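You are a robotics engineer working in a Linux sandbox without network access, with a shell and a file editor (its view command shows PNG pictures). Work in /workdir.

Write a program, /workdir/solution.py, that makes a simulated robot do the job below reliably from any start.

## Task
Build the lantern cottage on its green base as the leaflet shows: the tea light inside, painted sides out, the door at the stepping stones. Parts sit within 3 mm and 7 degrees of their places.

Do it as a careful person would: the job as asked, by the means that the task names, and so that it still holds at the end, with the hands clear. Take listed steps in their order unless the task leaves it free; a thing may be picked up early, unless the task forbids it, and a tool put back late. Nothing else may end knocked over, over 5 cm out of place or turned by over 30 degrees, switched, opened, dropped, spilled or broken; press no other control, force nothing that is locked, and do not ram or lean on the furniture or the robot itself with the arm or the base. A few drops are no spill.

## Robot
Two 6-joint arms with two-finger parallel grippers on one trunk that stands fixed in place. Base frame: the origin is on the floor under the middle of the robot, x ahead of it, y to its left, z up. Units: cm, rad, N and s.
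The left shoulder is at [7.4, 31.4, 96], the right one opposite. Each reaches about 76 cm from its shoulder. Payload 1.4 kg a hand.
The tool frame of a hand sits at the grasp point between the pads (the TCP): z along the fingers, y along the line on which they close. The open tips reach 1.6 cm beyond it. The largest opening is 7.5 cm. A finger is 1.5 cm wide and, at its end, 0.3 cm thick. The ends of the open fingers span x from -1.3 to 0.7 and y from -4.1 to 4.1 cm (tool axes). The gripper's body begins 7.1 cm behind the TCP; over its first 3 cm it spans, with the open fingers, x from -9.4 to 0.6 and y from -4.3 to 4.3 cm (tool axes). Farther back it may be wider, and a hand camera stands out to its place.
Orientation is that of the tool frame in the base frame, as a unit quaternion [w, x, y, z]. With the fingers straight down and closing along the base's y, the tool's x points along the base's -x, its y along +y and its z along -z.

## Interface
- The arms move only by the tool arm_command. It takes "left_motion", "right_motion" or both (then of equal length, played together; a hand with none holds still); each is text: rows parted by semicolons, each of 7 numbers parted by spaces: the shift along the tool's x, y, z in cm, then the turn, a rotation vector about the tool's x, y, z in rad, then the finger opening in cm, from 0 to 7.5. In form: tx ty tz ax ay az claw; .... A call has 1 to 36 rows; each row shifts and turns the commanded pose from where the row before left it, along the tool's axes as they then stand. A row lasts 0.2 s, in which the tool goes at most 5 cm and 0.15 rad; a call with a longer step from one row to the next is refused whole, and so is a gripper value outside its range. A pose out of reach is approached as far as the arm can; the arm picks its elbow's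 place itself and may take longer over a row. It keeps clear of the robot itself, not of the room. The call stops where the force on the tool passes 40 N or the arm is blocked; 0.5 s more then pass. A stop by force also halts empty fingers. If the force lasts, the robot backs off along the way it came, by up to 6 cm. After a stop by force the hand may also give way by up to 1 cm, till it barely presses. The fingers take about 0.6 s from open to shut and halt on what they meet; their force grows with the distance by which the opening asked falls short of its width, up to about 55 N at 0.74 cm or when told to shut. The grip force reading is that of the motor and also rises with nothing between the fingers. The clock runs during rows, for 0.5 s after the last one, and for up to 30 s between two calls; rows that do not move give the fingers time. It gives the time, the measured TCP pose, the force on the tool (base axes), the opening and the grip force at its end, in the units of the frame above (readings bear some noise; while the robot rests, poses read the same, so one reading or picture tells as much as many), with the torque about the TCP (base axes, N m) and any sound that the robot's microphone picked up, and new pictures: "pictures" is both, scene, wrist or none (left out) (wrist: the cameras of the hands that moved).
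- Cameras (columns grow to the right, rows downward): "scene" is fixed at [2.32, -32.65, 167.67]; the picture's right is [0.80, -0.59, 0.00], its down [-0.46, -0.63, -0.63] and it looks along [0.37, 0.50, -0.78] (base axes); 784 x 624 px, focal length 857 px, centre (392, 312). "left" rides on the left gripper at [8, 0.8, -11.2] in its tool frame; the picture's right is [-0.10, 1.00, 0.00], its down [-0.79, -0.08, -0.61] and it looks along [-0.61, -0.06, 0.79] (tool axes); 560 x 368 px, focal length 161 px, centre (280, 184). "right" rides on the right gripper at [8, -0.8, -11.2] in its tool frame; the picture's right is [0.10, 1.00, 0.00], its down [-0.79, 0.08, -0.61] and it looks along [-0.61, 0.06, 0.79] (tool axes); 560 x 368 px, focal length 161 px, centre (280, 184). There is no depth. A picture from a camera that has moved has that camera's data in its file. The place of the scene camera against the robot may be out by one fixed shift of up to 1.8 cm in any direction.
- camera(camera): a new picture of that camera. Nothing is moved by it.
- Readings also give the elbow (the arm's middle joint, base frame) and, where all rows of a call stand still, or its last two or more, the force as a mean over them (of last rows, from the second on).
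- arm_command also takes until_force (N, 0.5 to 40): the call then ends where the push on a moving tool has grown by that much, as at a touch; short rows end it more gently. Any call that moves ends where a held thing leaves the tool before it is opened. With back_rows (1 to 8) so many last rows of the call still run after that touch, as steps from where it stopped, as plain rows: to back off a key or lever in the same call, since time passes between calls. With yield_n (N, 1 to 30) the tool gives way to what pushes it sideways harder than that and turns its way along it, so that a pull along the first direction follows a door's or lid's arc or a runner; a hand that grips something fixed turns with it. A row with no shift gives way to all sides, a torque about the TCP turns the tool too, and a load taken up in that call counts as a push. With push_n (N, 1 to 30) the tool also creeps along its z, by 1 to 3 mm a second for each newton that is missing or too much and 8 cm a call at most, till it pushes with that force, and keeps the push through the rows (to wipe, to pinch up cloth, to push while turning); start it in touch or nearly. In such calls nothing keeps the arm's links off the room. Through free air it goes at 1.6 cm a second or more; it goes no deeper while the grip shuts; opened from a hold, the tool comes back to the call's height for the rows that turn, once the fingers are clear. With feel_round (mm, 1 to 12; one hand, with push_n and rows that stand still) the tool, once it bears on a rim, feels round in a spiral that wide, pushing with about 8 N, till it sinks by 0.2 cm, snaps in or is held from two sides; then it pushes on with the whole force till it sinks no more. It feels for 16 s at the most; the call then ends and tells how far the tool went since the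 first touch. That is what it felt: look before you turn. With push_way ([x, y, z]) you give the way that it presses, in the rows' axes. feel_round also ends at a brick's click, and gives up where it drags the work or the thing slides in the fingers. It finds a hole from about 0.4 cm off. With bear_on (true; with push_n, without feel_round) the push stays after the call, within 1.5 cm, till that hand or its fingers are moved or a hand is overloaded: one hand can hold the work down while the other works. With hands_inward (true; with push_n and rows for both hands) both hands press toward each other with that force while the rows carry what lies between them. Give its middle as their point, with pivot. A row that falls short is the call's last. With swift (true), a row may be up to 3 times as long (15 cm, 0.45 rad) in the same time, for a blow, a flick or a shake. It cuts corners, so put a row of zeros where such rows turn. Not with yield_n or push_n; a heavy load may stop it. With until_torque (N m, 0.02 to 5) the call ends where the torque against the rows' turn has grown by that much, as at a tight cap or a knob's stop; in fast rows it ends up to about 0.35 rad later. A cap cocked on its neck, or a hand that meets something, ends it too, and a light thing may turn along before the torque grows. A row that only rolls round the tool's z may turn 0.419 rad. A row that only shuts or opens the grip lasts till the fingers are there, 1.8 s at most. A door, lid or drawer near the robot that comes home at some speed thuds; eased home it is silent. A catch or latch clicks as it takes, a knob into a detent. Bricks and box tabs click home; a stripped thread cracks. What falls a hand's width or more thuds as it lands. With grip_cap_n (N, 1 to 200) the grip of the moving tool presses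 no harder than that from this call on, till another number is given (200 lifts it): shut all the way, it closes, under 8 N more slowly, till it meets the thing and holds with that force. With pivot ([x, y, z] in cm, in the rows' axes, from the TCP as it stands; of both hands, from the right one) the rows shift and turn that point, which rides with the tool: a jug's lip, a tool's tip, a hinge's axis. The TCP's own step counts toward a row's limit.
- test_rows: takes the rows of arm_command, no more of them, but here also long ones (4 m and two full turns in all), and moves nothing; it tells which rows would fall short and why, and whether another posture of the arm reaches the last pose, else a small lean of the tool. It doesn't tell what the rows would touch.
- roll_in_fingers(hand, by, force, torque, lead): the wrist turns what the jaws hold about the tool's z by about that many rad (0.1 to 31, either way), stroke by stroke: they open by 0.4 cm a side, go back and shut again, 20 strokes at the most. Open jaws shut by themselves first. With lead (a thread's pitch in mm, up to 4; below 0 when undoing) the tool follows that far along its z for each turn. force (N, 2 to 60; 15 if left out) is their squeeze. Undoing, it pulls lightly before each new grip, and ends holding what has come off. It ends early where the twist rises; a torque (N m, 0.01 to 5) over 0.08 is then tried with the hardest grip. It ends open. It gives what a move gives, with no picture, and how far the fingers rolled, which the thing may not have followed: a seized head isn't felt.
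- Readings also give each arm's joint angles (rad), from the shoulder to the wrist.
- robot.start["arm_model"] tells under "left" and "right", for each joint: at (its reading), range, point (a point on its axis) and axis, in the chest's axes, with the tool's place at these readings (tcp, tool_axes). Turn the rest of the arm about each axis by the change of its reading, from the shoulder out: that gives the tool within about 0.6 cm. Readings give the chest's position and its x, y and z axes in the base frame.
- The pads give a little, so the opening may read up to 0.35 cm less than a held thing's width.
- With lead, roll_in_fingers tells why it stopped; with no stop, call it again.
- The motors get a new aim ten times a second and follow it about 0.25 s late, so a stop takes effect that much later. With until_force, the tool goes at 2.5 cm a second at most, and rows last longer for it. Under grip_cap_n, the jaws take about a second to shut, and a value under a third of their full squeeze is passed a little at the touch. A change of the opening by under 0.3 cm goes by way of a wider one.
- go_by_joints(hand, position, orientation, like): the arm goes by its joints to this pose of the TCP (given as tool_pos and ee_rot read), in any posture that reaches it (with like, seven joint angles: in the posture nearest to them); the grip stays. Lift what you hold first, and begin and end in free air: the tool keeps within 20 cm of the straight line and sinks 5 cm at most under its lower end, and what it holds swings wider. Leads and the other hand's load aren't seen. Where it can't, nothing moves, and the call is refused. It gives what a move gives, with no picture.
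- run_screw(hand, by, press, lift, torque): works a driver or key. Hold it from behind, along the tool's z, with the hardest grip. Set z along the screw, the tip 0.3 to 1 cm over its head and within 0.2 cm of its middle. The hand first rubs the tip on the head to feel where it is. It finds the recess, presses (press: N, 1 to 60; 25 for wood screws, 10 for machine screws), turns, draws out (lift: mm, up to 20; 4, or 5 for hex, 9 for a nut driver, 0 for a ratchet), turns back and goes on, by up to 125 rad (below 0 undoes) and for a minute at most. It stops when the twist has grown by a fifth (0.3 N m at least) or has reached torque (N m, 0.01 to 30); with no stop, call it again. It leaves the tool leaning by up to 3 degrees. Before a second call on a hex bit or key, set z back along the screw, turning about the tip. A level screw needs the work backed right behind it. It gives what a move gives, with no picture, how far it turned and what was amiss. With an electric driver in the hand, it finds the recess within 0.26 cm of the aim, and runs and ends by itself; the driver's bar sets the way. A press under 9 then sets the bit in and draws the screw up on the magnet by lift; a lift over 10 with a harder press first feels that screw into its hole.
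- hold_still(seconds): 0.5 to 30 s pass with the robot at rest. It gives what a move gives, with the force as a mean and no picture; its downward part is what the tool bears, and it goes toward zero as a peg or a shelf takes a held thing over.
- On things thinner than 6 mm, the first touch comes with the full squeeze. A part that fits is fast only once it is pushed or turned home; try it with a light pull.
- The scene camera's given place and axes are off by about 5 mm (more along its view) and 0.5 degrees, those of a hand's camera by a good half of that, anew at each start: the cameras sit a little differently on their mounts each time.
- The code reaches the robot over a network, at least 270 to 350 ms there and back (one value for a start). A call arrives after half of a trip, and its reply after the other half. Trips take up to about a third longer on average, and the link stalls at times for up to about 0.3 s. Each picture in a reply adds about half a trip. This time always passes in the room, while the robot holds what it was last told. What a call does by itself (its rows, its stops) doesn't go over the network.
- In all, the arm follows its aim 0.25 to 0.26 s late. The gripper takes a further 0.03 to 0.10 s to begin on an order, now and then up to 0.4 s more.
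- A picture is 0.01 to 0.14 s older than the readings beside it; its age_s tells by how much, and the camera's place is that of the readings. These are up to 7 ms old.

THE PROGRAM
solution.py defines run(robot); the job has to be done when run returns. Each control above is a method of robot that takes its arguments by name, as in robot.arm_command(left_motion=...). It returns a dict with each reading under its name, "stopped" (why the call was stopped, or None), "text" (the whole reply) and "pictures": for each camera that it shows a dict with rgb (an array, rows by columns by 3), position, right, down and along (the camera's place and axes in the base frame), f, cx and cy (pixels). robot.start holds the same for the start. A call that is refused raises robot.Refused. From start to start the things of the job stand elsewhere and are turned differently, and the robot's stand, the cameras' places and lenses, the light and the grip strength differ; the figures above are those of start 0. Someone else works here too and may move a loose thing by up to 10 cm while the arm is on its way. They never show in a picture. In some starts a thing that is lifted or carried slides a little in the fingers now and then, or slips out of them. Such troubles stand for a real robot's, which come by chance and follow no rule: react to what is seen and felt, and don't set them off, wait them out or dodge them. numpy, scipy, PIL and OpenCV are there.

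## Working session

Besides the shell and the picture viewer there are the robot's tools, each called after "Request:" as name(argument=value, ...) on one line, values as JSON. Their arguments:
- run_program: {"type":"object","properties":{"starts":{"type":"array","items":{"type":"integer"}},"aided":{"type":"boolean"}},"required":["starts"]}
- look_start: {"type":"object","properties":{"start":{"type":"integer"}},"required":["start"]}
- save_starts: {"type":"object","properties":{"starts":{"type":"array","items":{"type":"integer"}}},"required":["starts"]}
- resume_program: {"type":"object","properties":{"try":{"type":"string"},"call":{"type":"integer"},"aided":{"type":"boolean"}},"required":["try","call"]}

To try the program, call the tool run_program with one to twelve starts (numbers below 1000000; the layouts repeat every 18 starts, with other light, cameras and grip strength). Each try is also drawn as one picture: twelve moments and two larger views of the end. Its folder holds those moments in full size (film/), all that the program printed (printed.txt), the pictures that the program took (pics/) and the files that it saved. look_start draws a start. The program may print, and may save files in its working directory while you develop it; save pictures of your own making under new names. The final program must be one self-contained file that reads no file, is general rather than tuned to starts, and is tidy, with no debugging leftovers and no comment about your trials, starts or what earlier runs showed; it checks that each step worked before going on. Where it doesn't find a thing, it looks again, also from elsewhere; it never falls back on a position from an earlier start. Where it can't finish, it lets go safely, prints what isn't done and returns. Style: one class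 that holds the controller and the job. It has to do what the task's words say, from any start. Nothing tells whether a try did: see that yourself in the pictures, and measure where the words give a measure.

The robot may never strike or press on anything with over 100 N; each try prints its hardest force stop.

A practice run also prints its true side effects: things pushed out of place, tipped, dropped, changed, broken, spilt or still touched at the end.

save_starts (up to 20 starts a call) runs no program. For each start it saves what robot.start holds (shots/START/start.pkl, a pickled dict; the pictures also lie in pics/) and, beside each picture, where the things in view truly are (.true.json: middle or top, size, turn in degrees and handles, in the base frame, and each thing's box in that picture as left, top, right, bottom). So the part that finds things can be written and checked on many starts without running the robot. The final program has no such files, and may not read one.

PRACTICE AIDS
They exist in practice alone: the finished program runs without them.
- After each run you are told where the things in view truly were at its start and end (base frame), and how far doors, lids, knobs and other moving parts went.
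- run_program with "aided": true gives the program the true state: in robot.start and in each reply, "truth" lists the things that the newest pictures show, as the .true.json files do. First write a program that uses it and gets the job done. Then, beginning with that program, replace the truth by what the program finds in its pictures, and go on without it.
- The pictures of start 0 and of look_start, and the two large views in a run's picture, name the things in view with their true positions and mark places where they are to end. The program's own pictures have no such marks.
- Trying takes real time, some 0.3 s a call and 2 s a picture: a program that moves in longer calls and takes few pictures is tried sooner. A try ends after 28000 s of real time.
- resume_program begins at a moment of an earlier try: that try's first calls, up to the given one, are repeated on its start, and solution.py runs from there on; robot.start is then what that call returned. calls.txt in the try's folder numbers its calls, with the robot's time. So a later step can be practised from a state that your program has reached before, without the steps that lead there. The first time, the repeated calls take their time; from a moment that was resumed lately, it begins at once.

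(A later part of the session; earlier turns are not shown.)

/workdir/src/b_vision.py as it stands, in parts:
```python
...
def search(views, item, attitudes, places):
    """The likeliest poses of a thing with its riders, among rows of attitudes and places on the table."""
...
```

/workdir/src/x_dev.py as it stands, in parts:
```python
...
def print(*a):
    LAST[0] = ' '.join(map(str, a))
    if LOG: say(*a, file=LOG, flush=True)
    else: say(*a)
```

```bash
cd /workdir && cut -c1-260 runs/011_start12/dev.txt | sed -n 1,200p
```

```text
   find base () {} merit 67 at [45.61 14.42 73.78] moved [45.61 14.42 -0.22 0.56 -1.91 178.86]
   find base () {} merit 106 at [45.69 13.92 73.94] moved [0.08 -0.50 0.17 -0.16 -0.07 0.40]
   find base () {} merit 61 at [45.35 13.48 73.48] moved [-0.33 -0.44 -0.46 -0.08 2.48 -2.95]
   find base () {} merit 142 at [45.16 14.03 74.17] moved [-0.19 0.55 0.69 0.17 -0.36 0.12]
   find leaflet () {} merit 63 at [72.99 17.   73.9 ] moved [72.99 17.00 -0.10 -0.05 0.19 -93.24]
   find window gable's stand () {} merit 208 at [ 50.65 -12.13  74.02] moved [50.65 -12.13 0.02 -0.19 -0.06 -83.46]
   find door gable's stand () {} merit 289 at [52.74 34.02 73.98] moved [52.74 34.02 -0.02 -0.17 0.07 -70.37]
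   find roof () {} merit 123 at [45.01 52.86 74.01] moved [45.01 52.86 0.01 0.52 0.12 -105.88]
   find tea light () {} merit 23 at [39.26 -8.66 74.01] moved [39.26 -8.66 0.01 -0.29 -0.51 -0.59]
   find chimney () {} merit 15 at [35.07  1.26 73.97] moved [35.07 1.26 -0.03 -0.07 -0.23 -29.47]
  look 4 c10 t25 surp [0.03 0.08 0.49 -1.14 -2.26 1.14] base 1276 0.92, leaflet 328 0.83, window gable's stand 444 0.84, window gable 234 0.84, first wall 270 0.79, door gable's stand 420 0.86, door gable 334 0.92, second wall 309 0.86, roof 428 0.90, tea ligh
 plan tea light left 2.8 way 3 give [0. 0. 0.] grasp [-0.32  0.12  2.64] [ 0.32 -0.12 -0.94] 0.2s
PICK tea light left c10
  look 5 c13 t59 surp [-0.11 0.19 -0.33 0.41 -0.03 0.19]   0.3s
  look 6 c15 t61 surp [-0.12 -0.10 -0.03 -0.09 -0.25 -0.11]   0.2s
  look 7 c17 t63 surp [0.02 0.02 0.02 -0.07 -0.15 0.02]   0.2s
  look 8 c20 t68 surp [0.08 0.05 -0.08 0.05 -0.08 0.10] grip [0.22 -0.01 -0.04 -0.04 0.28 0.03] tea light 59 0.82  0.2s
   width 3.58
 plan tea light left 2.5 way 9 give [0. 0. 0.] grasp [-0.11  0.05  2.68] [ 0.33 -0.12 -0.94] 0.0s
PLACE tea light left way 9 c20
  look 9 c22 t74 surp [0.19 -0.11 0.13 -0.25 -0.82 0.14] grip [0.22 -0.01 -0.03 0.00 0.76 0.01] rel [-1.83 0.25 3.88 -0.42 10.76 -0.51] lag [0.09 0.19 0.21 0.07 -0.26 0.56] tea light 56 0.86  0.2s
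  look 10 c24 t77 surp [0.02 0.04 0.01 -0.10 0.19 -0.04] grip [0.24 -0.00 -0.08 -0.05 0.62 0.02] rel [-1.70 -0.14 1.79 -0.15 10.19 0.03] lag [-0.06 0.21 -0.23 0.24 0.33 0.03] tea light 54 0.85  0.3s
  look 11 c26 t79 surp [-0.02 -0.03 0.00 0.01 -0.02 0.01] grip [0.24 -0.00 -0.10 -0.05 0.56 0.02] rel [-0.98 -0.02 1.22 -0.04 10.04 0.06] lag [-0.08 0.22 -0.28 0.34 0.32 -0.06] tea light 55 0.82  0.3s
  look 12 c28 t83 surp [-0.00 -0.02 0.01 -0.04 0.01 0.01] grip [0.19 -0.01 -0.01 -0.05 0.79 0.02] rel [0.05 -0.02 -0.12 0.03 11.12 -0.42] lag [-0.04 0.80 -0.12 1.21 0.38 0.29] tea light 45 0.74  0.3s
   caught True looks 2
   TRUTH [([45.5, 13.7, 77.2], 106.0, 0, [75.4, 79.1])]
  look 13 c31 t88 surp [0.01 0.13 -0.07 0.01 0.01 0.24] grip [0.33 -0.01 -0.04 -0.01 -0.05 0.01] rel [0.07 -0.07 -0.04 -0.24 -0.29 0.57] lag [-0.02 0.06 -0.39 0.50 -0.09 -0.21] tea light 33 0.79  0.3s
   sunk True
   TRUTH [([45.5, 13.7, 77.1], 106.0, 0, [75.2, 78.9])]
RESULT tea light held 
   TRUTH [([45.3, 13.7, 79.9], 106.0, 1, [78.0, 81.8])]
 plan tea light left 2.2 way 6 give [0. 0. 0.] grasp [-0.01  0.02  2.71] [ 0.32 -0.12 -0.94] 0.0s
PLACE tea light left way 6 c32
  look 14 c34 t97 surp [0.15 -0.08 0.04 -0.15 -0.07 -0.15] grip [0.21 -0.01 0.01 0.06 0.40 -0.02] rel [-1.32 -0.22 4.14 0.03 10.44 0.28] lag [0.11 0.02 -0.14 -0.13 -0.06 -0.24] first wall 63 0.58, tea light 57 0.82  0.4s
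  look 15 c36 t99 surp [-0.01 -0.03 0.01 0.01 0.03 -0.03] grip [0.25 -0.00 -0.07 0.04 0.06 -0.01] rel [-1.40 -0.09 1.91 -0.14 9.59 0.16] lag [-0.09 0.10 -0.31 0.06 0.12 -0.14] first wall 63 0.57, tea light 57 0.84  0.4s
  look 16 c38 t102 surp [0.00 0.02 -0.02 -0.01 0.01 -0.01] grip [0.23 -0.01 -0.04 -0.05 0.14 0.02] rel [-1.17 0.14 0.86 0.26 10.08 -0.19] lag [0.19 -0.04 -0.07 -0.09 0.09 0.06] first wall 66 0.56, tea light 55 0.79  0.3s
  look 17 c40 t105 surp [-0.02 0.01 0.01 -0.10 0.06 -0.05] grip [0.23 -0.01 -0.03 -0.02 0.34 0.01] rel [0.04 -0.01 0.07 0.31 11.56 -0.13] lag [0.75 -0.04 -0.03 -0.49 -1.20 0.04] first wall 54 0.59, tea light 49 0.80  0.4s
   caught True looks 2
   TRUTH [([45.5, 13.7, 77.1], 15.0, 1, [75.2, 79.0])]
  look 18 c43 t111 surp [-0.01 0.06 0.07 -0.08 0.05 0.07] grip [0.22 -0.01 -0.04 -0.04 0.47 0.02] rel [0.18 0.05 -0.01 -0.58 -0.02 0.06] lag [-0.14 0.05 -0.26 0.57 0.15 0.09] first wall 63 0.57, tea light 36 0.74  0.4s
   sunk True
   TRUTH [([45.5, 13.7, 77.1], 15.0, 1, [75.2, 79.0])]
  look 19 c46 t117 surp [-0.02 0.01 -0.00 -0.03 -0.25 0.00] first wall 56 0.60  0.5s
RESULT tea light seated [0.00 0.00 0.00 0.00 0.00 0.00]
   TRUTH [([45.5, 13.7, 77.0], 15.0, 0, [75.2, 78.9])]
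 plan window gable left 2.4 way 0 give [5. 0. 0.] grasp [0.  0.  7.2] [ 0.87  0.   -0.5 ] 0.2s
PICK window gable left c46
  look 20 c48 t123 surp [0.06 0.15 0.14 0.20 -0.06 0.15]   0.2s
  look 21 c50 t126 surp [0.02 -0.00 -0.09 -0.04 0.11 -0.06] window gable 59 0.57  0.2s
  look 22 c52 t128 surp [0.01 0.01 0.04 -0.08 0.05 -0.01] window gable 69 0.52  0.2s
  look 23 c55 t132 surp [0.08 -0.06 -0.14 0.05 0.03 0.01] grip [-0.07 -0.01 0.04 -0.20 0.06 0.28] window gable 68 0.71  0.3s
   width 1.15
 plan window gable left 0.0 way 0 give [0. 0. 0.] grasp [-0.07  0.01  7.16] [ 0.87 -0.   -0.5 ] 0.0s
PLACE window gable left way 0 c55
  look 24 c57 t139 surp [-0.02 -0.08 -0.06 0.65 0.31 -0.16] grip [-0.09 0.05 0.07 0.32 0.26 0.20] rel [-1.27 -2.00 3.09 11.12 -1.64 -0.83] lag [0.21 -0.31 1.01 -0.87 -1.31 0.07] window gable 111 0.76  0.5s
  look 25 c59 t142 surp [-0.03 0.02 0.02 -0.01 0.01 0.11] grip [-0.07 0.06 -0.02 0.53 1.97 -0.07] rel [-0.51 -1.65 1.30 10.15 -0.79 0.06] lag [0.25 -0.16 0.44 -0.55 -1.00 0.21] window gable 104 0.74  0.6s
  look 26 c61 t144 surp [-0.00 -0.01 -0.00 0.02 -0.04 -0.02] grip [-0.07 0.01 0.00 0.11 1.60 0.03] rel [-0.92 -0.94 0.89 10.32 -3.76 0.98] lag [0.17 -0.21 0.66 -0.56 -1.14 -0.16] window gable 84 0.68  0.6s
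   find chimney (13,) {} merit 12 at [35.05  1.05 74.  ] moved [-0.05 -0.03 0.00 -1.08 0.54 -3.53]
  look 27 c63 t148 surp [0.03 -0.01 -0.01 0.17 -0.01 0.17] grip [-0.26 -0.00 0.08 -0.11 2.17 0.15] rel [0.17 0.03 0.72 11.03 -3.66 1.46] lag [-0.12 -0.80 0.21 -1.16 -0.32 -0.95] window gable 77 0.65  1.8s
   caught True looks 2
   TRUTH [([45.0, 9.1, 80.7], -2.0, 4, [75.2, 86.3])]
  look 28 c66 t156 surp [-0.11 -0.08 0.08 0.05 -0.03 -0.11] grip [-0.08 -0.01 0.00 -0.10 1.66 0.03] rel [0.09 0.02 0.09 0.85 -1.22 -0.26] lag [-0.11 -0.06 -0.59 -0.89 0.71 0.12] window gable 60 0.72  0.6s
   sunk True
   TRUTH [([45.1, 9.1, 80.7], -2.0, 3, [75.2, 86.2])]
RESULT window gable held 
   TRUTH [([44.5, 9.5, 83.1], -2.0, 2, [77.6, 88.5])]
 plan window gable left 0.0 way 3 give [0. 0. 0.] grasp [-0.04  0.01  7.14] [ 0.88 -0.   -0.47] 0.0s
PLACE window gable left way 3 c67
  look 29 c69 t162 surp [-0.02 0.00 -0.04 -0.06 -0.05 -0.13] grip [-0.09 -0.01 0.05 -0.02 1.13 -0.12] rel [-1.05 -1.17 3.60 -9.19 -3.19 -0.53] lag [0.47 -0.14 0.36 -1.07 -0.83 0.34] window gable 84 0.81  0.5s
  look 30 c71 t164 surp [0.01 0.03 -0.02 -0.02 0.11 0.06] grip [-0.08 -0.01 0.02 -0.07 1.37 -0.03] rel [-0.87 -1.14 1.05 -9.00 -2.06 -0.34] lag [0.18 -0.13 0.53 -0.95 -1.05 0.14] window gable 77 0.81, first wall 116 0.63  0.5s
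  look 31 c73 t167 surp [-0.01 -0.01 0.00 0.07 0.05 0.03] grip [-0.08 -0.01 0.03 -0.07 1.29 -0.04] rel [-0.55 -0.97 0.90 -9.86 -3.30 -0.37] lag [0.36 -0.12 0.80 -1.04 -1.25 0.25] window gable 83 0.82  0.4s
  look 32 c75 t170 surp [-0.02 -0.04 0.04 -0.11 -0.03 -0.01] grip [-0.12 -0.02 0.04 -0.13 1.47 -0.04] rel [0.09 0.05 0.61 -11.24 -4.45 -0.45] lag [-0.09 0.32 0.36 0.17 -0.15 0.31] window gable 71 0.75, first wall 106 0.64  0.5s
   caught True looks 2
   TRUTH [([45.1, 9.4, 80.9], -2.0, 2, [75.5, 86.3])]
  look 33 c78 t177 surp [0.02 0.00 0.05 -0.07 -0.00 -0.01] grip [-0.08 -0.01 -0.01 -0.01 1.76 -0.07] rel [0.10 0.05 0.06 -0.34 0.04 -0.21] lag [0.03 -0.07 -0.36 0.19 0.23 0.09] window gable 63 0.72, first wall 100 0.63  0.5s
   sunk True
   TRUTH [([45.2, 9.3, 80.6], -2.0, 1, [75.2, 85.9])]
  look 34 c81 t183 surp [0.05 0.05 -0.02 0.05 -0.00 -0.05]   0.5s
RESULT window gable seated [0.00 0.00 0.00 0.00 0.00 0.00]
   TRUTH [([45.3, 9.3, 80.5], -2.0, 0, [75.2, 85.8])]
 plan first wall left 0.9 way 6 give [0. 0. 0.] grasp [0.  0.  4.9] [ 0.64  0.   -0.77] 0.4s
 plan second wall left 0.3 way 3 give [0. 0. 0.] grasp [0.  0.  4.9] [ 0.  0. -1.] 0.4s
PICK second wall left c81
  look 35 c83 t191 surp [0.04 -0.43 -0.14 -0.23 -0.60 -0.20]   0.3s
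  look 36 c85 t195 surp [0.01 -0.00 -0.04 -0.11 0.00 0.06]   0.2s
  look 37 c87 t197 surp [-0.02 0.00 0.00 -0.04 -0.10 -0.00]   0.2s
  look 38 c90 t201 surp [-0.00 0.06 -0.06 -0.05 -0.13 0.06] grip [0.05 0.03 -0.25 -0.18 0.44 0.19] second wall 43 0.78  0.3s
   width 1.13
 plan second wall left 0.1 way 3 give [0. 0. 0.] grasp [ 0.05 -0.03  4.66] [ 0.01 -0.   -1.  ] 0.0s
PLACE second wall left way 3 c90
   find base (13,) {} merit 187 at [45.94 13.33 74.61] moved [0.28 -0.08 0.61 0.16 -1.26 -0.30]
  look 39 c92 t211 surp [0.26 0.10 0.17 0.25 -0.15 0.26] grip [0.06 -0.04 -0.30 -0.22 0.71 -0.19] rel [-1.77 -1.02 4.31 -10.27 0.39 -0.10] lag [0.19 -0.07 -0.10 -0.39 0.20 0.07] second wall 45 0.90  2.6s
  look 40 c94 t216 surp [0.03 -0.01 -0.05 0.08 0.17 -0.05] grip [0.02 -0.04 -0.28 -0.16 0.51 -0.18] rel [-1.26 -1.38 1.58 -10.09 0.22 -0.14] lag [0.15 -0.01 -0.18 -0.20 0.22 0.18] second wall 33 0.88  0.3s
  look 41 c96 t218 surp [0.00 -0.00 0.03 0.09 -0.08 -0.05] grip [0.05 -0.04 -0.25 -0.17 -0.12 -0.21] rel [-0.84 -1.02 0.96 -9.83 -0.33 0.38] lag [0.12 -0.02 -0.05 -0.51 0.01 -0.13] second wall 29 0.73  0.4s
  look 42 c98 t222 surp [0.00 -0.02 0.01 0.30 -0.20 -0.09] grip [0.03 -0.05 -0.26 -0.09 0.06 -0.24] rel [0.05 -0.52 0.60 -12.00 0.11 0.43] lag [-0.86 -0.54 -0.50 -0.85 1.76 -0.62] second wall 13 0.76  0.4s
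  look 43 c100 t224 surp [0.01 -0.03 0.00 0.05 0.07 -0.17] grip [-0.02 0.01 -0.18 0.02 -0.24 0.03] rel [-0.03 -0.15 0.21 -12.68 -0.30 0.23] lag [-1.26 -0.52 -0.21 -0.84 2.41 -0.71]   0.3s
   caught True looks 3
   TRUTH [([49.2, 13.4, 78.5], 88.0, 0, [75.4, 81.6]), ([46.6, -12.2, 77.7], -83.0, 0, [74.7, 80.8])]
  look 44 c103 t230 surp [0.02 -0.10 -0.02 -0.02 0.15 -0.50] grip [0.02 -0.03 -0.23 -0.06 -0.03 -0.15] rel [-0.03 -0.00 -0.18 -0.03 -0.62 0.02] lag [0.07 -0.10 -0.19 -0.84 0.30 0.02] second wall 12 0.75  0.3s
   sunk True
   TRUTH [([49.2, 13.4, 78.3], 88.0, 0, [75.2, 81.3]), ([46.6, -12.2, 77.7], -83.0, 0, [74.7, 80.8])]
RESULT second wall held 
   TRUTH [([48.9, 13.5, 81.0], 88.0, 1, [77.9, 84.1]), ([46.6, -12.2, 77.7], -83.0, 0, [74.7, 80.8])]
 plan second wall left 0.9 way 3 give [0. 0. 0.] grasp [0.02 0.03 4.67] [-0. -0. -1.] 0.0s
PLACE second wall left way 3 c104
  look 45 c106 t236 surp [-0.04 -0.03 0.00 -0.15 0.16 -0.17] grip [0.06 -0.02 -0.29 -0.11 0.74 -0.13] rel [-1.70 -1.13 3.77 -9.61 1.26 -0.49] lag [0.13 -0.21 0.32 -0.42 -0.17 0.14] second wall 43 0.90  0.2s
  look 46 c108 t239 surp [0.00 -0.00 -0.01 -0.23 0.07 -0.02] grip [0.00 -0.03 -0.25 -0.03 0.46 -0.13] rel [-1.15 -1.35 1.54 -10.25 0.69 -0.19] lag [0.14 0.09 -0.09 0.03 0.23 0.27] second wall 35 0.84  0.2s
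  look 47 c110 t241 surp [-0.05 -0.04 0.03 -0.01 -0.02 0.08] grip [0.03 -0.04 -0.25 -0.07 0.00 -0.23] rel [-0.86 -0.99 1.02 -9.75 -0.05 0.35] lag [0.09 -0.01 0.02 -0.27 0.01 0.04] second wall 28 0.77  0.3s
  look 48 c112 t245 surp [0.01 0.00 -0.01 0.24 -0.12 -0.02] grip [0.00 -0.02 -0.22 -0.03 -0.12 -0.08] rel [-0.02 -0.43 0.46 -11.74 -0.54 0.28] lag [-0.86 -0.51 -0.38 -1.06 1.66 -0.39] second wall 12 0.68  0.2s
  look 49 c114 t247 surp [0.01 0.01 -0.02 0.00 0.02 0.01] grip [0.01 -0.02 -0.22 -0.04 -0.09 -0.10] rel [-0.02 -0.18 0.26 -12.41 -0.41 0.61] lag [-1.23 -0.50 -0.19 -0.89 2.36 -0.67]   0.3s
  look 50 c116 t249 surp [0.01 0.01 -0.01 -0.01 0.01 0.04] grip [-0.01 0.02 -0.18 0.04 -0.23 0.07] rel [-0.06 -0.15 0.19 -13.17 -0.62 0.49] lag [-1.63 -0.49 -0.18 -0.93 3.05 -0.67]   0.4s
   caught True looks 4
   TRUTH [([49.2, 13.4, 78.6], 88.0, 1, [75.6, 81.7]), ([46.6, -12.2, 77.7], -83.0, 0, [74.7, 80.8])]
  look 51 c119 t256 surp [-0.00 -0.07 0.01 0.03 0.01 -0.12] grip [0.03 -0.03 -0.23 -0.06 0.00 -0.17] rel [-0.02 0.00 -0.16 -0.07 -0.76 0.00] lag [0.02 -0.17 -0.18 -0.96 0.23 0.16] second wall 12 0.80  0.3s
   sunk True
   TRUTH [([49.2, 13.3, 78.3], 88.0, 0, [75.2, 81.4]), ([46.6, -12.2, 77.7], -83.0, 0, [74.7, 80.8])]
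  look 52 c122 t260 surp [-0.04 0.01 -0.05 -0.10 -0.07 0.14]   0.3s
RESULT second wall seated [0.00 0.00 0.00 0.00 0.00 0.00]
   TRUTH [([49.2, 13.4, 78.2], 88.0, 0, [75.2, 81.3]), ([46.6, -12.2, 77.7], -83.0, 0, [74.7, 80.8])]
 plan first wall left 0.8 way 6 give [0. 0. 0.] grasp [0.  0.  4.9] [ 0.64  0.   -0.77] 0.3s
PICK first wall left c122
  look 53 c125 t272 surp [-0.01 0.04 -0.09 0.25 -0.29 0.07]   0.2s
  look 54 c127 t275 surp [-0.02 -0.03 -0.04 -0.09 -0.17 -0.03] first wall 51 0.61  0.1s
  look 55 c129 t277 surp [0.01 0.01 -0.00 0.07 -0.07 0.01] first wall 44 0.53  0.1s
  look 56 c132 t281 surp [0.03 0.02 -0.10 0.06 0.04 0.00] grip [-0.10 -0.00 -0.08 -0.19 -0.38 0.12] first wall 57 0.72  0.3s
   width 1.15
 plan first wall left 0.0 way 6 give [0. 0. 0.] grasp [-0.02  0.    4.78] [ 0.64 -0.   -0.77] 0.0s
PLACE first wall left way 6 c132
   find base (13,) {} none
  look 57 c134 t289 surp [0.13 0.17 0.33 -0.09 0.00 0.53] grip [-0.10 -0.01 -0.06 -0.07 -0.37 -0.00] rel [-1.77 -1.56 3.89 9.56 0.06 0.42] lag [0.19 -0.24 0.38 -0.84 -0.24 -0.14] leaflet 25 0.56, first wall 42 0.73, second wall 133 0.60  2.4s
  look 58 c136 t294 surp [0.02 0.02 0.04 0.05 -0.01 -0.01] grip [-0.08 -0.00 -0.10 -0.11 -0.46 0.10] rel [-1.45 -1.47 1.32 10.06 -0.20 0.44] lag [0.07 -0.15 0.20 -0.50 -0.02 -0.36] leaflet 21 0.56, first wall 49 0.61, second wall 160 0.57  0.4s
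  look 59 c138 t296 surp [-0.02 0.00 -0.01 -0.02 0.05 -0.13] grip [-0.09 -0.01 -0.11 -0.08 -0.52 0.06] rel [-0.60 -0.97 1.09 9.83 -0.74 -0.02] lag [-0.01 -0.00 0.25 -0.55 -0.08 -0.36] leaflet 19 0.56, first wall 56 0.62, second wall 173 0.56  0.3s
  look 60 c140 t300 surp [0.03 0.01 0.02 0.01 -0.06 0.09] grip [-0.10 -0.02 -0.07 -0.05 -0.42 -0.04] rel [0.09 -0.72 0.75 11.95 -0.26 0.67] lag [-1.19 -0.52 -0.36 -0.75 1.88 -0.90] leaflet 17 0.54, first wall 58 0.60, second wall 192 0.61  0.4s
  look 61 c142 t303 surp [0.01 0.00 0.01 0.05 -0.02 -0.01] grip [-0.10 -0.02 -0.06 -0.03 -0.37 -0.06] rel [0.10 -0.60 0.69 13.69 -0.10 0.71] lag [-1.91 -0.47 -0.55 -0.72 3.63 -0.98] leaflet 17 0.53, window gable 52 0.64, first wall 56 0.55, second wall 197 0.5
  look 62 c144 t305 surp [-0.01 -0.00 -0.04 -0.01 -0.02 -0.01] grip [-0.10 -0.02 -0.07 -0.03 -0.34 -0.06] rel [0.09 -0.10 0.38 14.80 0.40 0.38] lag [-2.24 -0.45 -0.55 -1.17 4.74 -0.78] leaflet 15 0.46, first wall 50 0.56, second wall 195 0.62  0.3s
   caught True looks 4
   TRUTH [([49.2, 13.4, 78.2], 88.0, 0, [75.2, 81.3]), ([41.5, 13.6, 78.3], -92.0, 0, [75.2, 81.3])]
  look 63 c147 t313 surp [0.01 -0.01 -0.01 -0.04 0.04 0.06] grip [-0.09 -0.01 -0.09 0.00 -0.41 -0.03] rel [0.08 0.04 0.07 -0.01 -0.18 -0.01] lag [0.08 0.08 -0.41 0.07 0.04 0.10] leaflet 15 0.48, window gable 52 0.61, first wall 51 0.48, second wall 187 0.58  0
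   sunk True
   TRUTH [([49.2, 13.4, 78.2], 88.0, 0, [75.2, 81.3]), ([41.6, 13.6, 78.3], -92.0, 0, [75.2, 81.3])]
RESULT first wall held 
   TRUTH [([49.2, 13.4, 78.2], 88.0, 0, [75.2, 81.3]), ([41.3, 13.6, 81.1], -92.0, 1, [78.0, 84.1])]
 plan first wall left 0.0 way 9 give [0. 0. 0.] grasp [-0.02  0.01  4.78] [ 0.64  0.   -0.77] 0.0s
PLACE first wall left way 9 c148
  look 64 c150 t318 surp [0.03 0.01 -0.05 0.13 -0.09 0.05] grip [-0.10 -0.01 -0.07 -0.05 -0.35 -0.04] rel [-1.73 -1.26 3.68 -9.42 0.39 0.26] lag [-0.05 -0.06 0.19 -0.90 0.50 -0.07] leaflet 24 0.56, window gable 58 0.63, first wall 59 0.68, second wall 164 0.60
  look 65 c152 t321 surp [0.01 0.00 -0.00 0.00 -0.10 -0.05] grip [-0.09 -0.02 -0.07 -0.04 -0.34 -0.07] rel [-1.41 -1.17 1.43 -9.35 -0.01 0.11] lag [-0.19 -0.12 0.02 -0.66 0.62 -0.12] leaflet 21 0.57, window gable 52 0.64, first wall 49 0.62, second wall 167 0.
  look 66 c154 t323 surp [0.02 0.01 -0.03 0.00 0.03 0.09] grip [-0.11 -0.02 -0.05 -0.01 -0.35 -0.09] rel [-0.86 -1.33 0.90 -10.26 -0.42 -0.10] lag [0.16 -0.24 0.22 -0.95 0.43 -0.05] leaflet 18 0.55, window gable 55 0.60, first wall 49 0.56, second wall 173 0.6
  look 67 c156 t327 surp [-0.02 0.01 0.00 0.10 0.19 0.01] grip [-0.10 -0.01 -0.06 -0.02 -0.37 -0.11] rel [0.08 -0.07 0.23 -12.20 -0.01 0.27] lag [0.72 -0.75 0.11 -1.70 -1.57 -0.28] leaflet 21 0.53, first wall 55 0.58, second wall 178 0.59, tea light 54 0.65  0
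   caught True looks 2
   TRUTH [([49.2, 13.4, 78.2], 88.0, 0, [75.2, 81.3]), ([41.7, 13.6, 78.3], -91.0, 1, [75.2, 81.3])]
  look 68 c159 t333 surp [-0.01 -0.02 0.03 0.01 0.05 -0.05] grip [-0.10 -0.02 -0.06 -0.01 -0.42 -0.06] rel [0.09 0.03 0.06 -0.04 -0.09 0.36] lag [-0.08 0.05 -0.37 0.06 -0.01 -0.35] leaflet 15 0.54, window gable 54 0.63, first wall 51 0.54, second wall 187 0.60
   sunk True
   TRUTH [([49.2, 13.4, 78.2], 88.0, 0, [75.2, 81.3]), ([41.6, 13.6, 78.3], -91.0, 0, [75.2, 81.3])]
  look 69 c162 t339 surp [-0.05 -0.06 0.00 0.04 0.05 -0.20] leaflet 25 0.57  0.5s
RESULT first wall seated [0.00 0.00 0.00 0.00 0.00 0.00]
   TRUTH [([49.2, 13.4, 78.2], 88.0, 0, [75.2, 81.3]), ([41.6, 13.6, 78.2], -91.0, 0, [75.2, 81.3])]
 plan door gable left 0.8 way 3 give [5. 0. 0.] grasp [0.  0.  7.2] [ 0.  0. -1.] 0.1s
PICK door gable left c162
  look 70 c165 t351 surp [-0.11 0.02 0.00 -0.34 -0.02 -0.28]   0.2s
  look 71 c167 t354 surp [0.02 -0.05 0.04 0.15 0.07 -0.08]   0.2s
  look 72 c169 t356 surp [0.02 0.02 -0.05 -0.09 0.47 0.01]   0.2s
  look 73 c172 t360 surp [0.02 0.04 -0.01 0.11 -0.20 0.13] grip [-0.01 0.01 -0.35 0.12 0.06 0.06] door gable 50 0.93  0.2s
   width 1.15
 plan door gable left 0.0 way 3 give [0. 0. 0.] grasp [0.01 0.01 6.85] [-0. -0. -1.] 0.0s
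PLACE door gable left way 3 c172
  look 74 c174 t368 surp [0.17 0.13 0.02 0.03 0.41 0.21] grip [-0.01 -0.02 -0.38 0.21 -0.22 -0.13] rel [-0.87 2.19 3.89 9.39 3.31 -0.28] lag [0.08 -0.18 0.17 -0.70 0.01 -0.05] door gable 45 0.88  0.4s
  look 75 c176 t371 surp [-0.01 0.01 -0.01 -0.02 -0.00 0.04] grip [0.00 -0.01 -0.40 -0.07 -0.25 -0.05] rel [-0.54 1.59 1.16 9.17 3.41 -0.40] lag [0.21 -0.17 0.44 -0.58 -0.09 0.03] door gable 47 0.86  0.4s
  look 76 c178 t373 surp [0.00 0.03 -0.03 0.00 0.04 0.04] grip [0.00 -0.02 -0.39 -0.10 -0.09 -0.04] rel [-0.38 0.52 1.31 9.95 3.09 -0.34] lag [0.33 -0.09 0.46 -0.59 -0.29 0.13] door gable 50 0.85  0.4s
  look 77 c180 t378 surp [-0.01 -0.14 0.03 -0.12 -0.10 -0.22] grip [0.01 -0.02 -0.37 -0.16 0.45 -0.02] rel [0.11 -0.06 0.07 10.69 4.22 -0.52] lag [-0.18 0.47 0.51 0.10 0.87 -0.04] door gable 43 0.84, tea light 28 0.64  0.3s
   caught True looks 2
   TRUTH [([45.4, 18.2, 80.9], 178.0, 2, [75.5, 86.3])]
  look 78 c183 t384 surp [-0.01 0.12 -0.06 -0.22 0.00 0.20] grip [-0.00 -0.02 -0.35 -0.17 0.40 -0.02] rel [0.14 0.07 -0.00 0.51 0.08 0.07] lag [0.15 0.03 -0.44 0.31 0.01 0.08] door gable 43 0.84, second wall 79 0.64  0.3s
   sunk True
   TRUTH [([45.4, 18.1, 80.6], 178.0, 2, [75.2, 86.0])]
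RESULT door gable held 
   TRUTH [([45.0, 17.9, 83.2], 178.0, 1, [77.8, 88.5])]
 plan door gable left 0.0 way 0 give [0. 0. 0.] grasp [-0.   -0.02  6.85] [-0.01  0.   -1.  ] 0.0s
PLACE door gable left way 0 c184
  look 79 c186 t390 surp [0.05 -0.10 -0.07 0.05 -0.17 -0.15] grip [-0.00 -0.03 -0.37 0.01 -0.17 -0.13] rel [-0.85 1.75 3.77 9.32 -2.86 0.35] lag [0.33 -0.00 0.22 -0.81 -0.04 -0.13] door gable 49 0.87  0.4s
  look 80 c188 t393 surp [0.04 0.12 -0.01 0.08 0.01 0.19] grip [-0.01 -0.03 -0.37 -0.05 -0.21 -0.13] rel [-0.67 1.75 1.65 9.26 -2.81 0.46] lag [0.00 -0.14 -0.02 -0.58 0.67 0.16] first wall 99 0.64, door gable 46 0.87  0.4s
  look 81 c190 t395 surp [0.02 0.00 0.01 0.01 -0.17 -0.01] grip [0.01 -0.02 -0.39 -0.10 -0.29 -0.07] rel [-0.73 0.71 1.20 9.67 -3.57 0.27] lag [0.19 -0.28 0.15 -0.87 0.35 0.10] door gable 51 0.86  0.3s
  look 82 c192 t400 surp [-0.07 -0.12 -0.03 0.03 0.10 -0.28] grip [0.02 -0.02 -0.38 -0.12 -0.06 -0.07] rel [-0.03 -0.05 0.13 10.06 -4.58 -0.12] lag [0.67 0.30 0.07 -0.77 -0.40 0.29] first wall 122 0.63, door gable 44 0.84  0.3s
   caught True looks 2
   TRUTH [([45.6, 18.2, 80.6], 178.0, 2, [75.2, 85.9])]
  look 83 c195 t406 surp [-0.00 0.07 -0.00 -0.14 0.08 0.17] grip [0.00 -0.02 -0.36 -0.12 0.44 -0.05] rel [-0.06 0.06 -0.01 0.27 -0.12 0.13] lag [0.05 0.03 -0.37 0.14 0.44 0.10] door gable 33 0.85  0.5s
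   sunk True
   TRUTH [([45.5, 18.1, 80.6], 178.0, 1, [75.2, 86.0])]
  look 84 c198 t411 surp [-0.03 0.02 -0.16 0.04 0.28 0.07]   0.4s
RESULT door gable seated [0.00 0.00 0.00 0.00 0.00 0.00]
   TRUTH [([45.6, 18.0, 80.5], 178.0, 0, [75.2, 85.8])]
 plan roof left 0.0 way 0 give [0. 0. 0.] grasp [0.   0.   7.95] [ 0.    0.34 -0.94] 0.1s
PICK roof left c198
  look 85 c200 t417 surp [0.07 -0.04 0.08 -0.60 -0.71 0.11] first wall 64 0.63  0.2s
  look 86 c202 t420 surp [-0.04 0.08 -0.01 -0.03 -0.02 0.12] leaflet 60 0.64, first wall 65 0.56  0.3s
  look 87 c204 t422 surp [-0.01 0.01 -0.01 -0.02 0.07 -0.03] leaflet 61 0.64, first wall 51 0.49  0.3s
  look 88 c207 t426 surp [0.04 -0.02 0.10 0.16 0.50 0.04] grip [-0.06 0.03 -0.01 0.25 -0.17 -0.14] first wall 60 0.56, roof 469 0.84  0.3s
   width 1.37
 plan roof left 0.0 way 0 give [0. 0. 0.] grasp [ 0.03 -0.06  7.92] [-0.    0.34 -0.94] 0.0s
PLACE roof left way 0 c207
  look 89 c209 t433 surp [-0.04 -0.10 -0.12 0.14 -0.01 0.01] grip [-0.07 -0.01 0.00 -0.09 0.08 -0.05] rel [0.72 -0.21 3.12 -1.40 -0.36 0.97] lag [0.54 -0.24 0.76 -1.03 -0.66 -0.54] roof 465 0.88  0.3s
```

View /workdir/runs/011_start12/film.png

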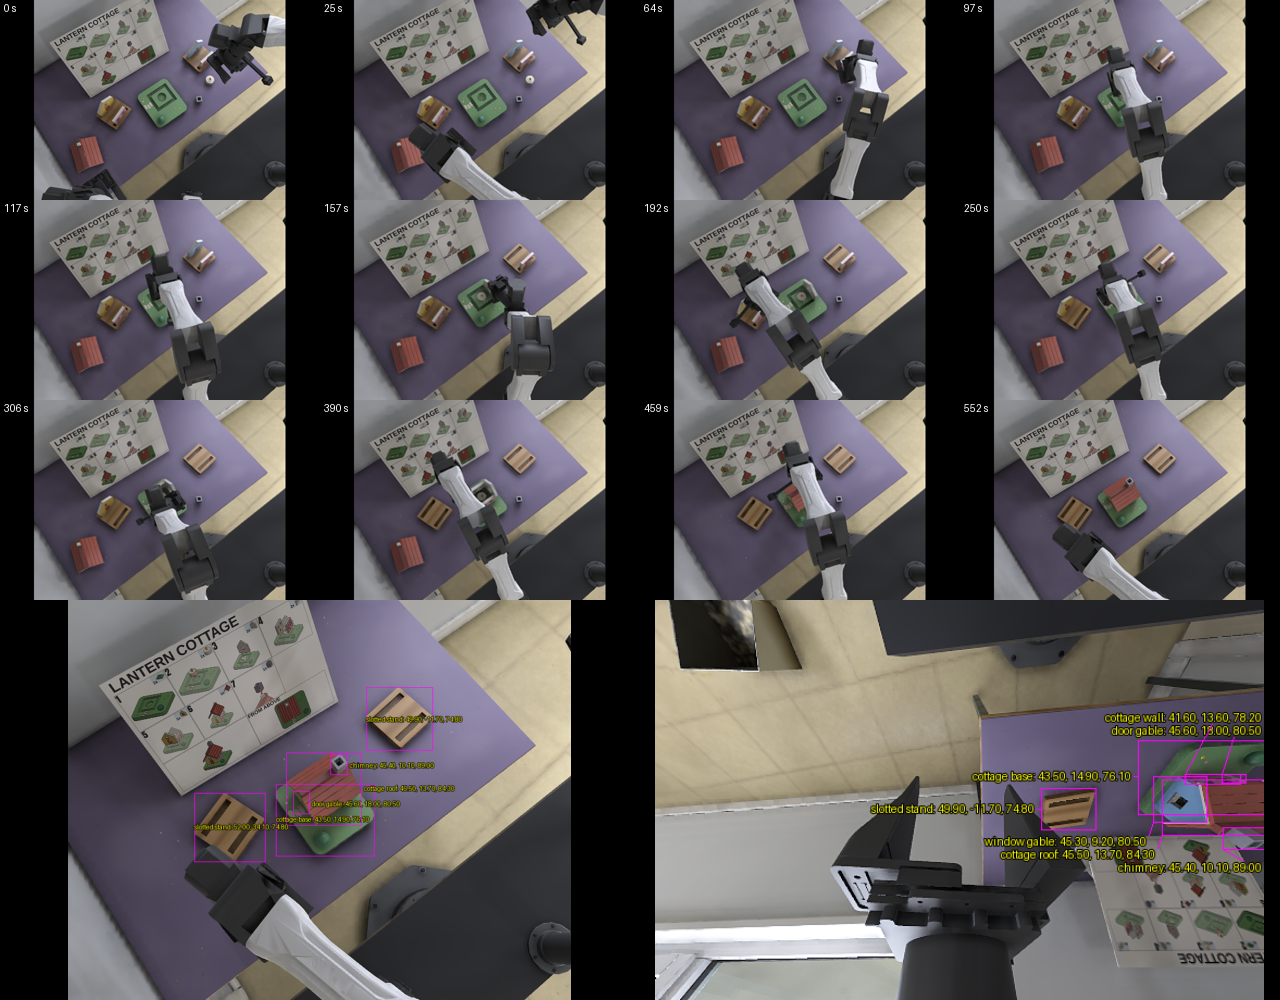

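```bash
cd /workdir && cat > tmp/v.py <<'EOF'
# compact view of dev.txt: v.py RUN FROM TO [fields]   fields: s(urp) g(rip) r(el) l(ag) v(isible) t(ruth) p(lan)
import sys,re
run,a,b=sys.argv[1],int(sys.argv[2]),int(sys.argv[3]); F=sys.argv[4] if len(sys.argv)>4 else 'rt'
n=0
def sh(m,k=1): return '['+' '.join(('%.2f'%float(x)).replace('0.','.',1) if i<3 and abs(float(x))<1 else '%.1f'%float(x) for i,x in enumerate(m.split()))+']'
for l in open(f'/workdir/runs/{run}/dev.txt'):
    l=l.rstrip()
    m=re.match(r'  look (\d+) c(\d+) t(\d+) (.*)',l)
    if m: n=int(m[1])
    if not a<=n<=b: continue
    l=l.replace("window gable","WG").replace("door gable","DG").replace("first wall","W1").replace("second wall","W2").replace("tea light","TL")
    if m:
        rest=re.match(r'  look (\d+) c(\d+) t(\d+) (.*)',l)[4]; o=f' {n} c{m[2]}'
        for k in ('surp','grip','rel','lag'):
            mm=re.search(k+r' \[([^\]]*)\]',rest)
            if mm:
                rest=rest.replace(mm[0],'')
                if k[0] in F: o+=' '+k[0]+sh(mm[1])
        rest=re.sub(r' *[\d.]+s$','',rest).strip()
        if 'v' in F: o+=' '+rest.replace(' 0.',' .')
        elif 'LOST' in rest: o+=' '+rest[rest.index('LOST'):]
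        if 'L' not in F and len(o)>12: print(o)
    elif 'TRUTH' in l:
        if 't' in F: print('  T',re.sub(r'[\[\],]','',l[9:]).replace('.0 ',' '))
    elif l.startswith(' plan'):
        if 'p' in F: print(l)
    else: print(l[:170])
EOF
python tmp/v.py 011_start2 0 330 L | uniq | head -120
```

```text
   find base () {} merit 61 at [47.25 11.39 74.69] moved [47.25 11.39 0.69 -3.98 0.58 178.34]
   find base () {} merit 110 at [47.4  11.11 74.44] moved [0.15 -0.28 -0.25 0.64 0.11 0.56]
   find base () {} merit 56 at [45.94 11.29 73.6 ] moved [-1.46 0.18 -0.84 0.84 4.92 -2.21]
   find base () {} merit 144 at [45.74 11.87 74.27] moved [-0.20 0.58 0.67 0.17 -0.15 0.31]
   find leaflet () {} merit 68 at [75.19  7.8  73.88] moved [75.19 7.80 -0.12 0.05 0.29 -87.31]
   find WG's stand () {} merit 184 at [53.18 -3.59 73.96] moved [53.18 -3.59 -0.04 -0.05 -0.09 -90.64]
   find DG's stand () {} merit 185 at [52.43 32.94 73.95] moved [52.43 32.94 -0.05 0.06 0.26 -98.84]
   find roof () {} merit 133 at [37.1  51.16 73.98] moved [37.10 51.16 -0.02 -0.97 0.09 -146.71]
   find TL () {} merit 22 at [40.1  -1.97 73.98] moved [40.10 -1.97 -0.02 -0.36 -0.47 -0.69]
   find chimney () {} merit 26 at [ 50.54 -18.19  73.9 ] moved [50.54 -18.19 -0.10 -0.00 -0.51 33.78]
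PICK TL left c10
   find base (13,) {} merit 10 at [52.92 12.14 74.5 ] moved [6.69 0.87 0.50 0.03 0.49 -0.63]
   width 3.57
PLACE TL left way 1 c20
   caught True looks 2
   sunk True
RESULT TL held
PLACE TL left way 1 c33
   caught True looks 2
   sunk False
RESULT TL held
PLACE TL left way 1 c45
   caught True looks 2
   sunk True
RESULT TL seated [0.00 0.00 0.00 0.00 0.00 0.00]
PICK WG left c59
   width 1.16
PLACE WG left way 0 c69
   caught True looks 3
   sunk True
RESULT WG held
PLACE WG left way 3 c83
   caught False looks 2
RESULT WG held
PLACE WG left way 6 c92
   caught False looks 2
RESULT WG held
PLACE WG left way 9 c101
   caught False looks 2
RESULT WG held
PLACE WG left way 0 c110
   caught True looks 3
   sunk True
RESULT WG seated [0.00 0.00 0.00 0.00 0.00 0.00]
PICK W2 left c126
   width 1.12
PLACE W2 left way 6 c135
   caught True looks 3
   sunk True
RESULT W2 held
PLACE W2 left way 6 c149
   caught False looks 5
RESULT W2 held
PLACE W2 left way 9 c165
   caught True looks 2
   sunk True
RESULT W2 seated [0.00 0.00 0.00 0.00 0.00 0.00]
PICK W1 left c179
   width 1.12
PLACE W1 left way 4 c189
   caught True looks 3
   find WG's stand (13,) {} merit 1 at [52.96 -3.44 74.  ] moved [-0.07 0.09 0.00 0.00 -0.00 -1.01]
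   sunk True
RESULT W1 held
PLACE W1 left way 5 c204
   find WG's stand (13,) {} merit 1 at [52.84 -3.42 74.  ] moved [-0.01 0.01 0.00 0.01 -0.00 -0.08]
   caught True looks 2
   sunk True
RESULT W1 seated [0.00 0.00 0.00 0.00 0.00 0.00]
PICK DG left c218
   width 1.15
PLACE DG left way 0 c227
   caught True looks 2
   sunk True
RESULT DG held
PLACE DG left way 3 c239
   caught True looks 2
   sunk True
RESULT DG seated [0.00 0.00 0.00 0.00 0.00 0.00]
PICK roof left c253
   STOPPED stopped in row 6 (left hand): the arm was blocked; the commanded pose is now the measured one
the left arm was stopped in row 6 (left hand): the arm was blocked; the commanded pose is now the measured one
PICK roof left c259
   STOPPED stopped in row 4 (left hand): the arm was blocked (forearm on something outside); the commanded pose is now the measured one
the left arm was stopped in row 4 (left hand): the arm was blocked (forearm on something outside); the commanded pose is now the measured one
PICK roof left c270
   width 1.34
PLACE roof left way 0 c285
   sunk False
RESULT roof held
PLACE roof left way 0 c297
   sunk False
RESULT roof held
PLACE roof left way 0 c309
   find base (13,) {} merit 7 at [52.94 11.83 74.32] moved [0.10 -0.23 0.30 9.78 -0.40 -3.12]
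   sunk False
RESULT roof held
PLACE roof left way 0 c325
   find base (13,) {} none
   sunk True
RESULT roof held
PLACE roof left way 0 c339
   find base (13,) {} none
   sunk True
   find base (13,) {} none
RESULT roof NOT SEATED [-0.01 -0.82 -0.52 -11.02 0.12 0.06]
PICK roof left c353
   find base (13,) {} none
   width 1.36
PLACE roof left way 0 c363
   sunk True
RESULT roof NOT SEATED [-0.08 -0.91 -0.56 -9.58 -0.69 0.45]
PICK roof left c381
   width 1.36
PLACE roof left way 0 c392
   sunk True
RESULT roof NOT SEATED [-0.07 -0.98 -0.58 -10.03 -0.26 0.48]
PICK roof left c410
   find base (13,) {} merit 132 at [52.77 11.91 74.  ] moved [0.00 0.03 -0.01 0.17 0.00 0.02]
   width 1.36
```

```bash
cd /workdir && grep -n "PLACE window gable" runs/011_start2/dev.txt | head -3; python tmp/v.py 011_start2 26 62 rltg | head -80
```

```text
68:PLACE window gable left way 0 c69
82:PLACE window gable left way 3 c83
92:PLACE window gable left way 6 c92
 28 c69 g[-.08 .02 -.10 0.2 1.0 0.0]
   width 1.16
PLACE WG left way 0 c69
 29 c71 g[-.06 .02 -.07 -0.1 0.0 0.3] r[-1.5 -2.0 2.5 11.9 -3.1 -0.7] l[.20 -.30 1.1 -1.2 -1.6 0.5]
 30 c73 g[-.05 .02 -.09 -0.1 0.0 0.3] r[-1.1 -1.7 1.5 10.5 -2.9 -0.1] l[-.01 -.25 .10 -0.5 -0.6 0.2]
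 31 c75 g[-.05 .02 -.12 0.1 0.4 0.1] r[-.67 -.91 1.1 9.7 -2.7 0.3] l[-.01 -.27 .23 -0.5 -0.8 0.2]
 32 c77 g[-.20 .01 .02 -0.1 -0.5 0.3] r[-.30 -.08 .36 10.8 -5.1 1.5] l[-.55 -.79 -.07 -0.8 -0.0 -0.8]
 33 c79 g[-.12 .01 -.04 -0.0 0.1 0.2] r[-.16 -.06 .36 10.7 -5.6 2.1] l[-1.0 -.75 -.12 -0.7 1.0 -1.2]
   caught True looks 3
  T (52.2 7.9 80.9 -3 2 75.4 86.3)
 34 c82 g[-.23 .02 .06 -0.1 -0.7 0.3] r[-.34 -.00 -.03 0.5 -1.1 0.2] l[-.20 -.16 -.36 -0.4 0.2 -0.2]
   sunk True
  T (52.3 7.9 80.6 -3 1 75.2 85.9)
RESULT WG held
  T (51.9 8.1 82.9 -3 1 77.6 88.3)
PLACE WG left way 3 c83
 35 c85 g[-.05 .02 -.08 0.1 -0.1 0.1] r[-.86 -1.4 3.4 -9.8 -2.0 -0.6] l[.21 -.13 .50 -0.6 -0.9 0.1]
 36 c87 g[-.06 .02 -.07 -0.1 -0.0 0.3] r[-.88 -1.2 1.1 -9.2 -2.3 -0.2] l[.25 -.06 .41 -0.4 -1.0 0.2]
 37 c89 g[-.05 .02 -.08 0.0 -0.0 0.2] r[-.66 -.99 .72 -9.7 -2.9 -0.4] l[.21 -.06 .84 -0.9 -1.6 0.2]
 38 c91 g[-.07 .01 -.10 0.0 0.3 0.1] r[.11 .42 .73 -11.0 -4.5 0.1] l[-.19 .07 .24 0.1 -0.2 -0.3]
   caught False looks 2
  T (51.8 9.5 81.6 -2 12 75.9 87.3)
RESULT WG held
  T (51.3 9.8 83.9 -3 11 78.3 89.5)
PLACE WG left way 6 c92
 39 c94 g[-.24 -.01 .06 -0.3 -0.7 0.2] r[-1.6 -1.7 3.8 10.2 3.0 -0.3] l[.18 -.25 .27 -0.1 -0.7 0.2]
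 40 c96 g[-.06 -.00 -.08 -0.3 0.1 0.3] r[-2.0 -1.6 1.2 10.6 5.2 -0.7] l[.23 -.21 .24 -0.7 -0.8 0.2]
 41 c98 g[-.06 .01 -.10 0.0 0.7 0.1] r[-.87 -.94 .94 9.5 4.5 -0.3] l[.24 -.20 .38 -0.5 -1.2 0.2]
 42 c100 g[-.24 .02 .08 0.1 -0.4 0.1] r[.42 -.37 .50 11.5 3.2 -0.1] l[.79 -1.0 .13 -2.0 -1.8 -0.2]
   caught False looks 2
  T (52.7 7.2 81.3 -3 12 75.7 86.8)
RESULT WG held
  T (52.3 7.4 83.8 -3 13 78.1 89.4)
PLACE WG left way 9 c101
 43 c103 g[-.08 -.00 -.06 -0.4 0.2 0.4] r[-2.4 -.97 2.9 -7.9 5.7 0.2] l[.22 -.26 .95 -1.5 -1.4 0.3]
 44 c105 g[-.07 .00 -.09 -0.2 0.2 0.3] r[-1.5 -1.1 1.2 -9.6 4.2 0.3] l[.22 -.25 .27 -0.6 -0.7 0.2]
 45 c107 g[-.23 -.00 .04 -0.3 -0.8 0.3] r[-.60 -.91 1.1 -9.9 2.9 0.7] l[.34 -.28 .33 -0.7 -1.0 -0.0]
 46 c109 g[-.28 .01 .12 -0.1 -0.7 0.2] r[.48 -.03 .10 -10.9 3.8 -0.3] l[.57 .17 .39 -0.1 -1.3 0.6]
   caught False looks 2
  T (52.9 9 80.9 -4 12 75.3 86.6)
RESULT WG held
  T (52.4 9.4 83.4 -4 12 77.6 89.1)
PLACE WG left way 0 c110
 47 c112 g[-.07 .01 -.09 -0.1 0.2 0.2] r[-1.0 -1.6 3.8 9.7 -1.9 0.3] l[.10 -.16 .24 0.1 -0.7 -0.0]
 48 c114 g[-.06 .00 -.11 -0.1 0.4 0.2] r[-.93 -1.7 1.4 10.1 -2.3 0.4] l[.13 -.26 .21 -0.1 -1.1 -0.1]
 49 c116 g[-.05 .00 -.13 -0.1 0.5 0.1] r[-.79 -1.1 1.0 10.1 -3.4 -0.0] l[.07 -.30 .28 -0.3 -1.2 0.3]
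 50 c118 g[-.20 -.00 .01 -0.2 -0.3 0.3] r[-.29 -.08 .36 11.2 -5.2 1.0] l[-.43 -.83 -.01 -1.1 -0.1 -0.4]
 51 c120 g[-.03 .00 -.13 0.0 0.5 0.1] r[-.01 -.04 .34 11.1 -5.4 1.7] l[-.86 -.77 -.07 -1.2 0.9 -1.0]
   caught True looks 3
  T (52.2 7.9 80.8 -3 1 75.4 86.2)
 52 c123 g[-.27 .02 .10 0.0 -0.6 0.2] r[-.41 .01 -.04 0.2 -1.4 -0.1] l[-.03 -.02 -.35 -0.2 0.2 -0.2]
   sunk True
  T (52.3 7.9 80.6 -3 1 75.2 85.9)
RESULT WG seated [0.00 0.00 0.00 0.00 0.00 0.00]
  T (52.3 7.9 80.5 -3 0 75.2 85.8)
PICK W2 left c126
 57 c135 g[.08 -.01 -.04 -0.1 -0.8 -0.0]
   width 1.12
PLACE W2 left way 6 c135
 58 c137 g[.07 -.00 -.05 -0.3 -0.8 0.0] r[-2.2 -1.3 4.0 9.9 -0.3 0.4] l[.02 -.20 -.04 -0.4 0.1 -0.0]
 59 c139 g[.19 .01 -.09 -0.2 -0.9 0.1] r[-1.2 -1.5 1.6 10.0 -0.4 0.2] l[.03 -.08 -.12 -0.2 -0.1 -0.2]
 60 c141 g[.20 .01 -.12 -0.1 -0.8 0.1] r[-.89 -.93 .84 10.1 -0.5 0.0] l[.05 -.22 .19 -0.4 -0.1 -0.2]
 61 c143 g[.22 .00 -.13 -0.1 -0.7 0.1] r[.29 -.42 .74 11.5 -0.6 0.9] l[-.87 -.46 -.38 -0.3 1.2 -1.0]
 62 c145 g[.20 -.01 -.10 -0.1 -0.8 -0.0] r[.25 -.15 .50 12.4 -0.4 0.9] l[-1.2 -.41 -.44 -0.4 2.1 -1.0]
   caught True looks 3
  T (48.7 12.4 78.3 -93 1 75.2 81.5) (49.6 -3.3 77.7 -89 0 74.7 80.8)
```

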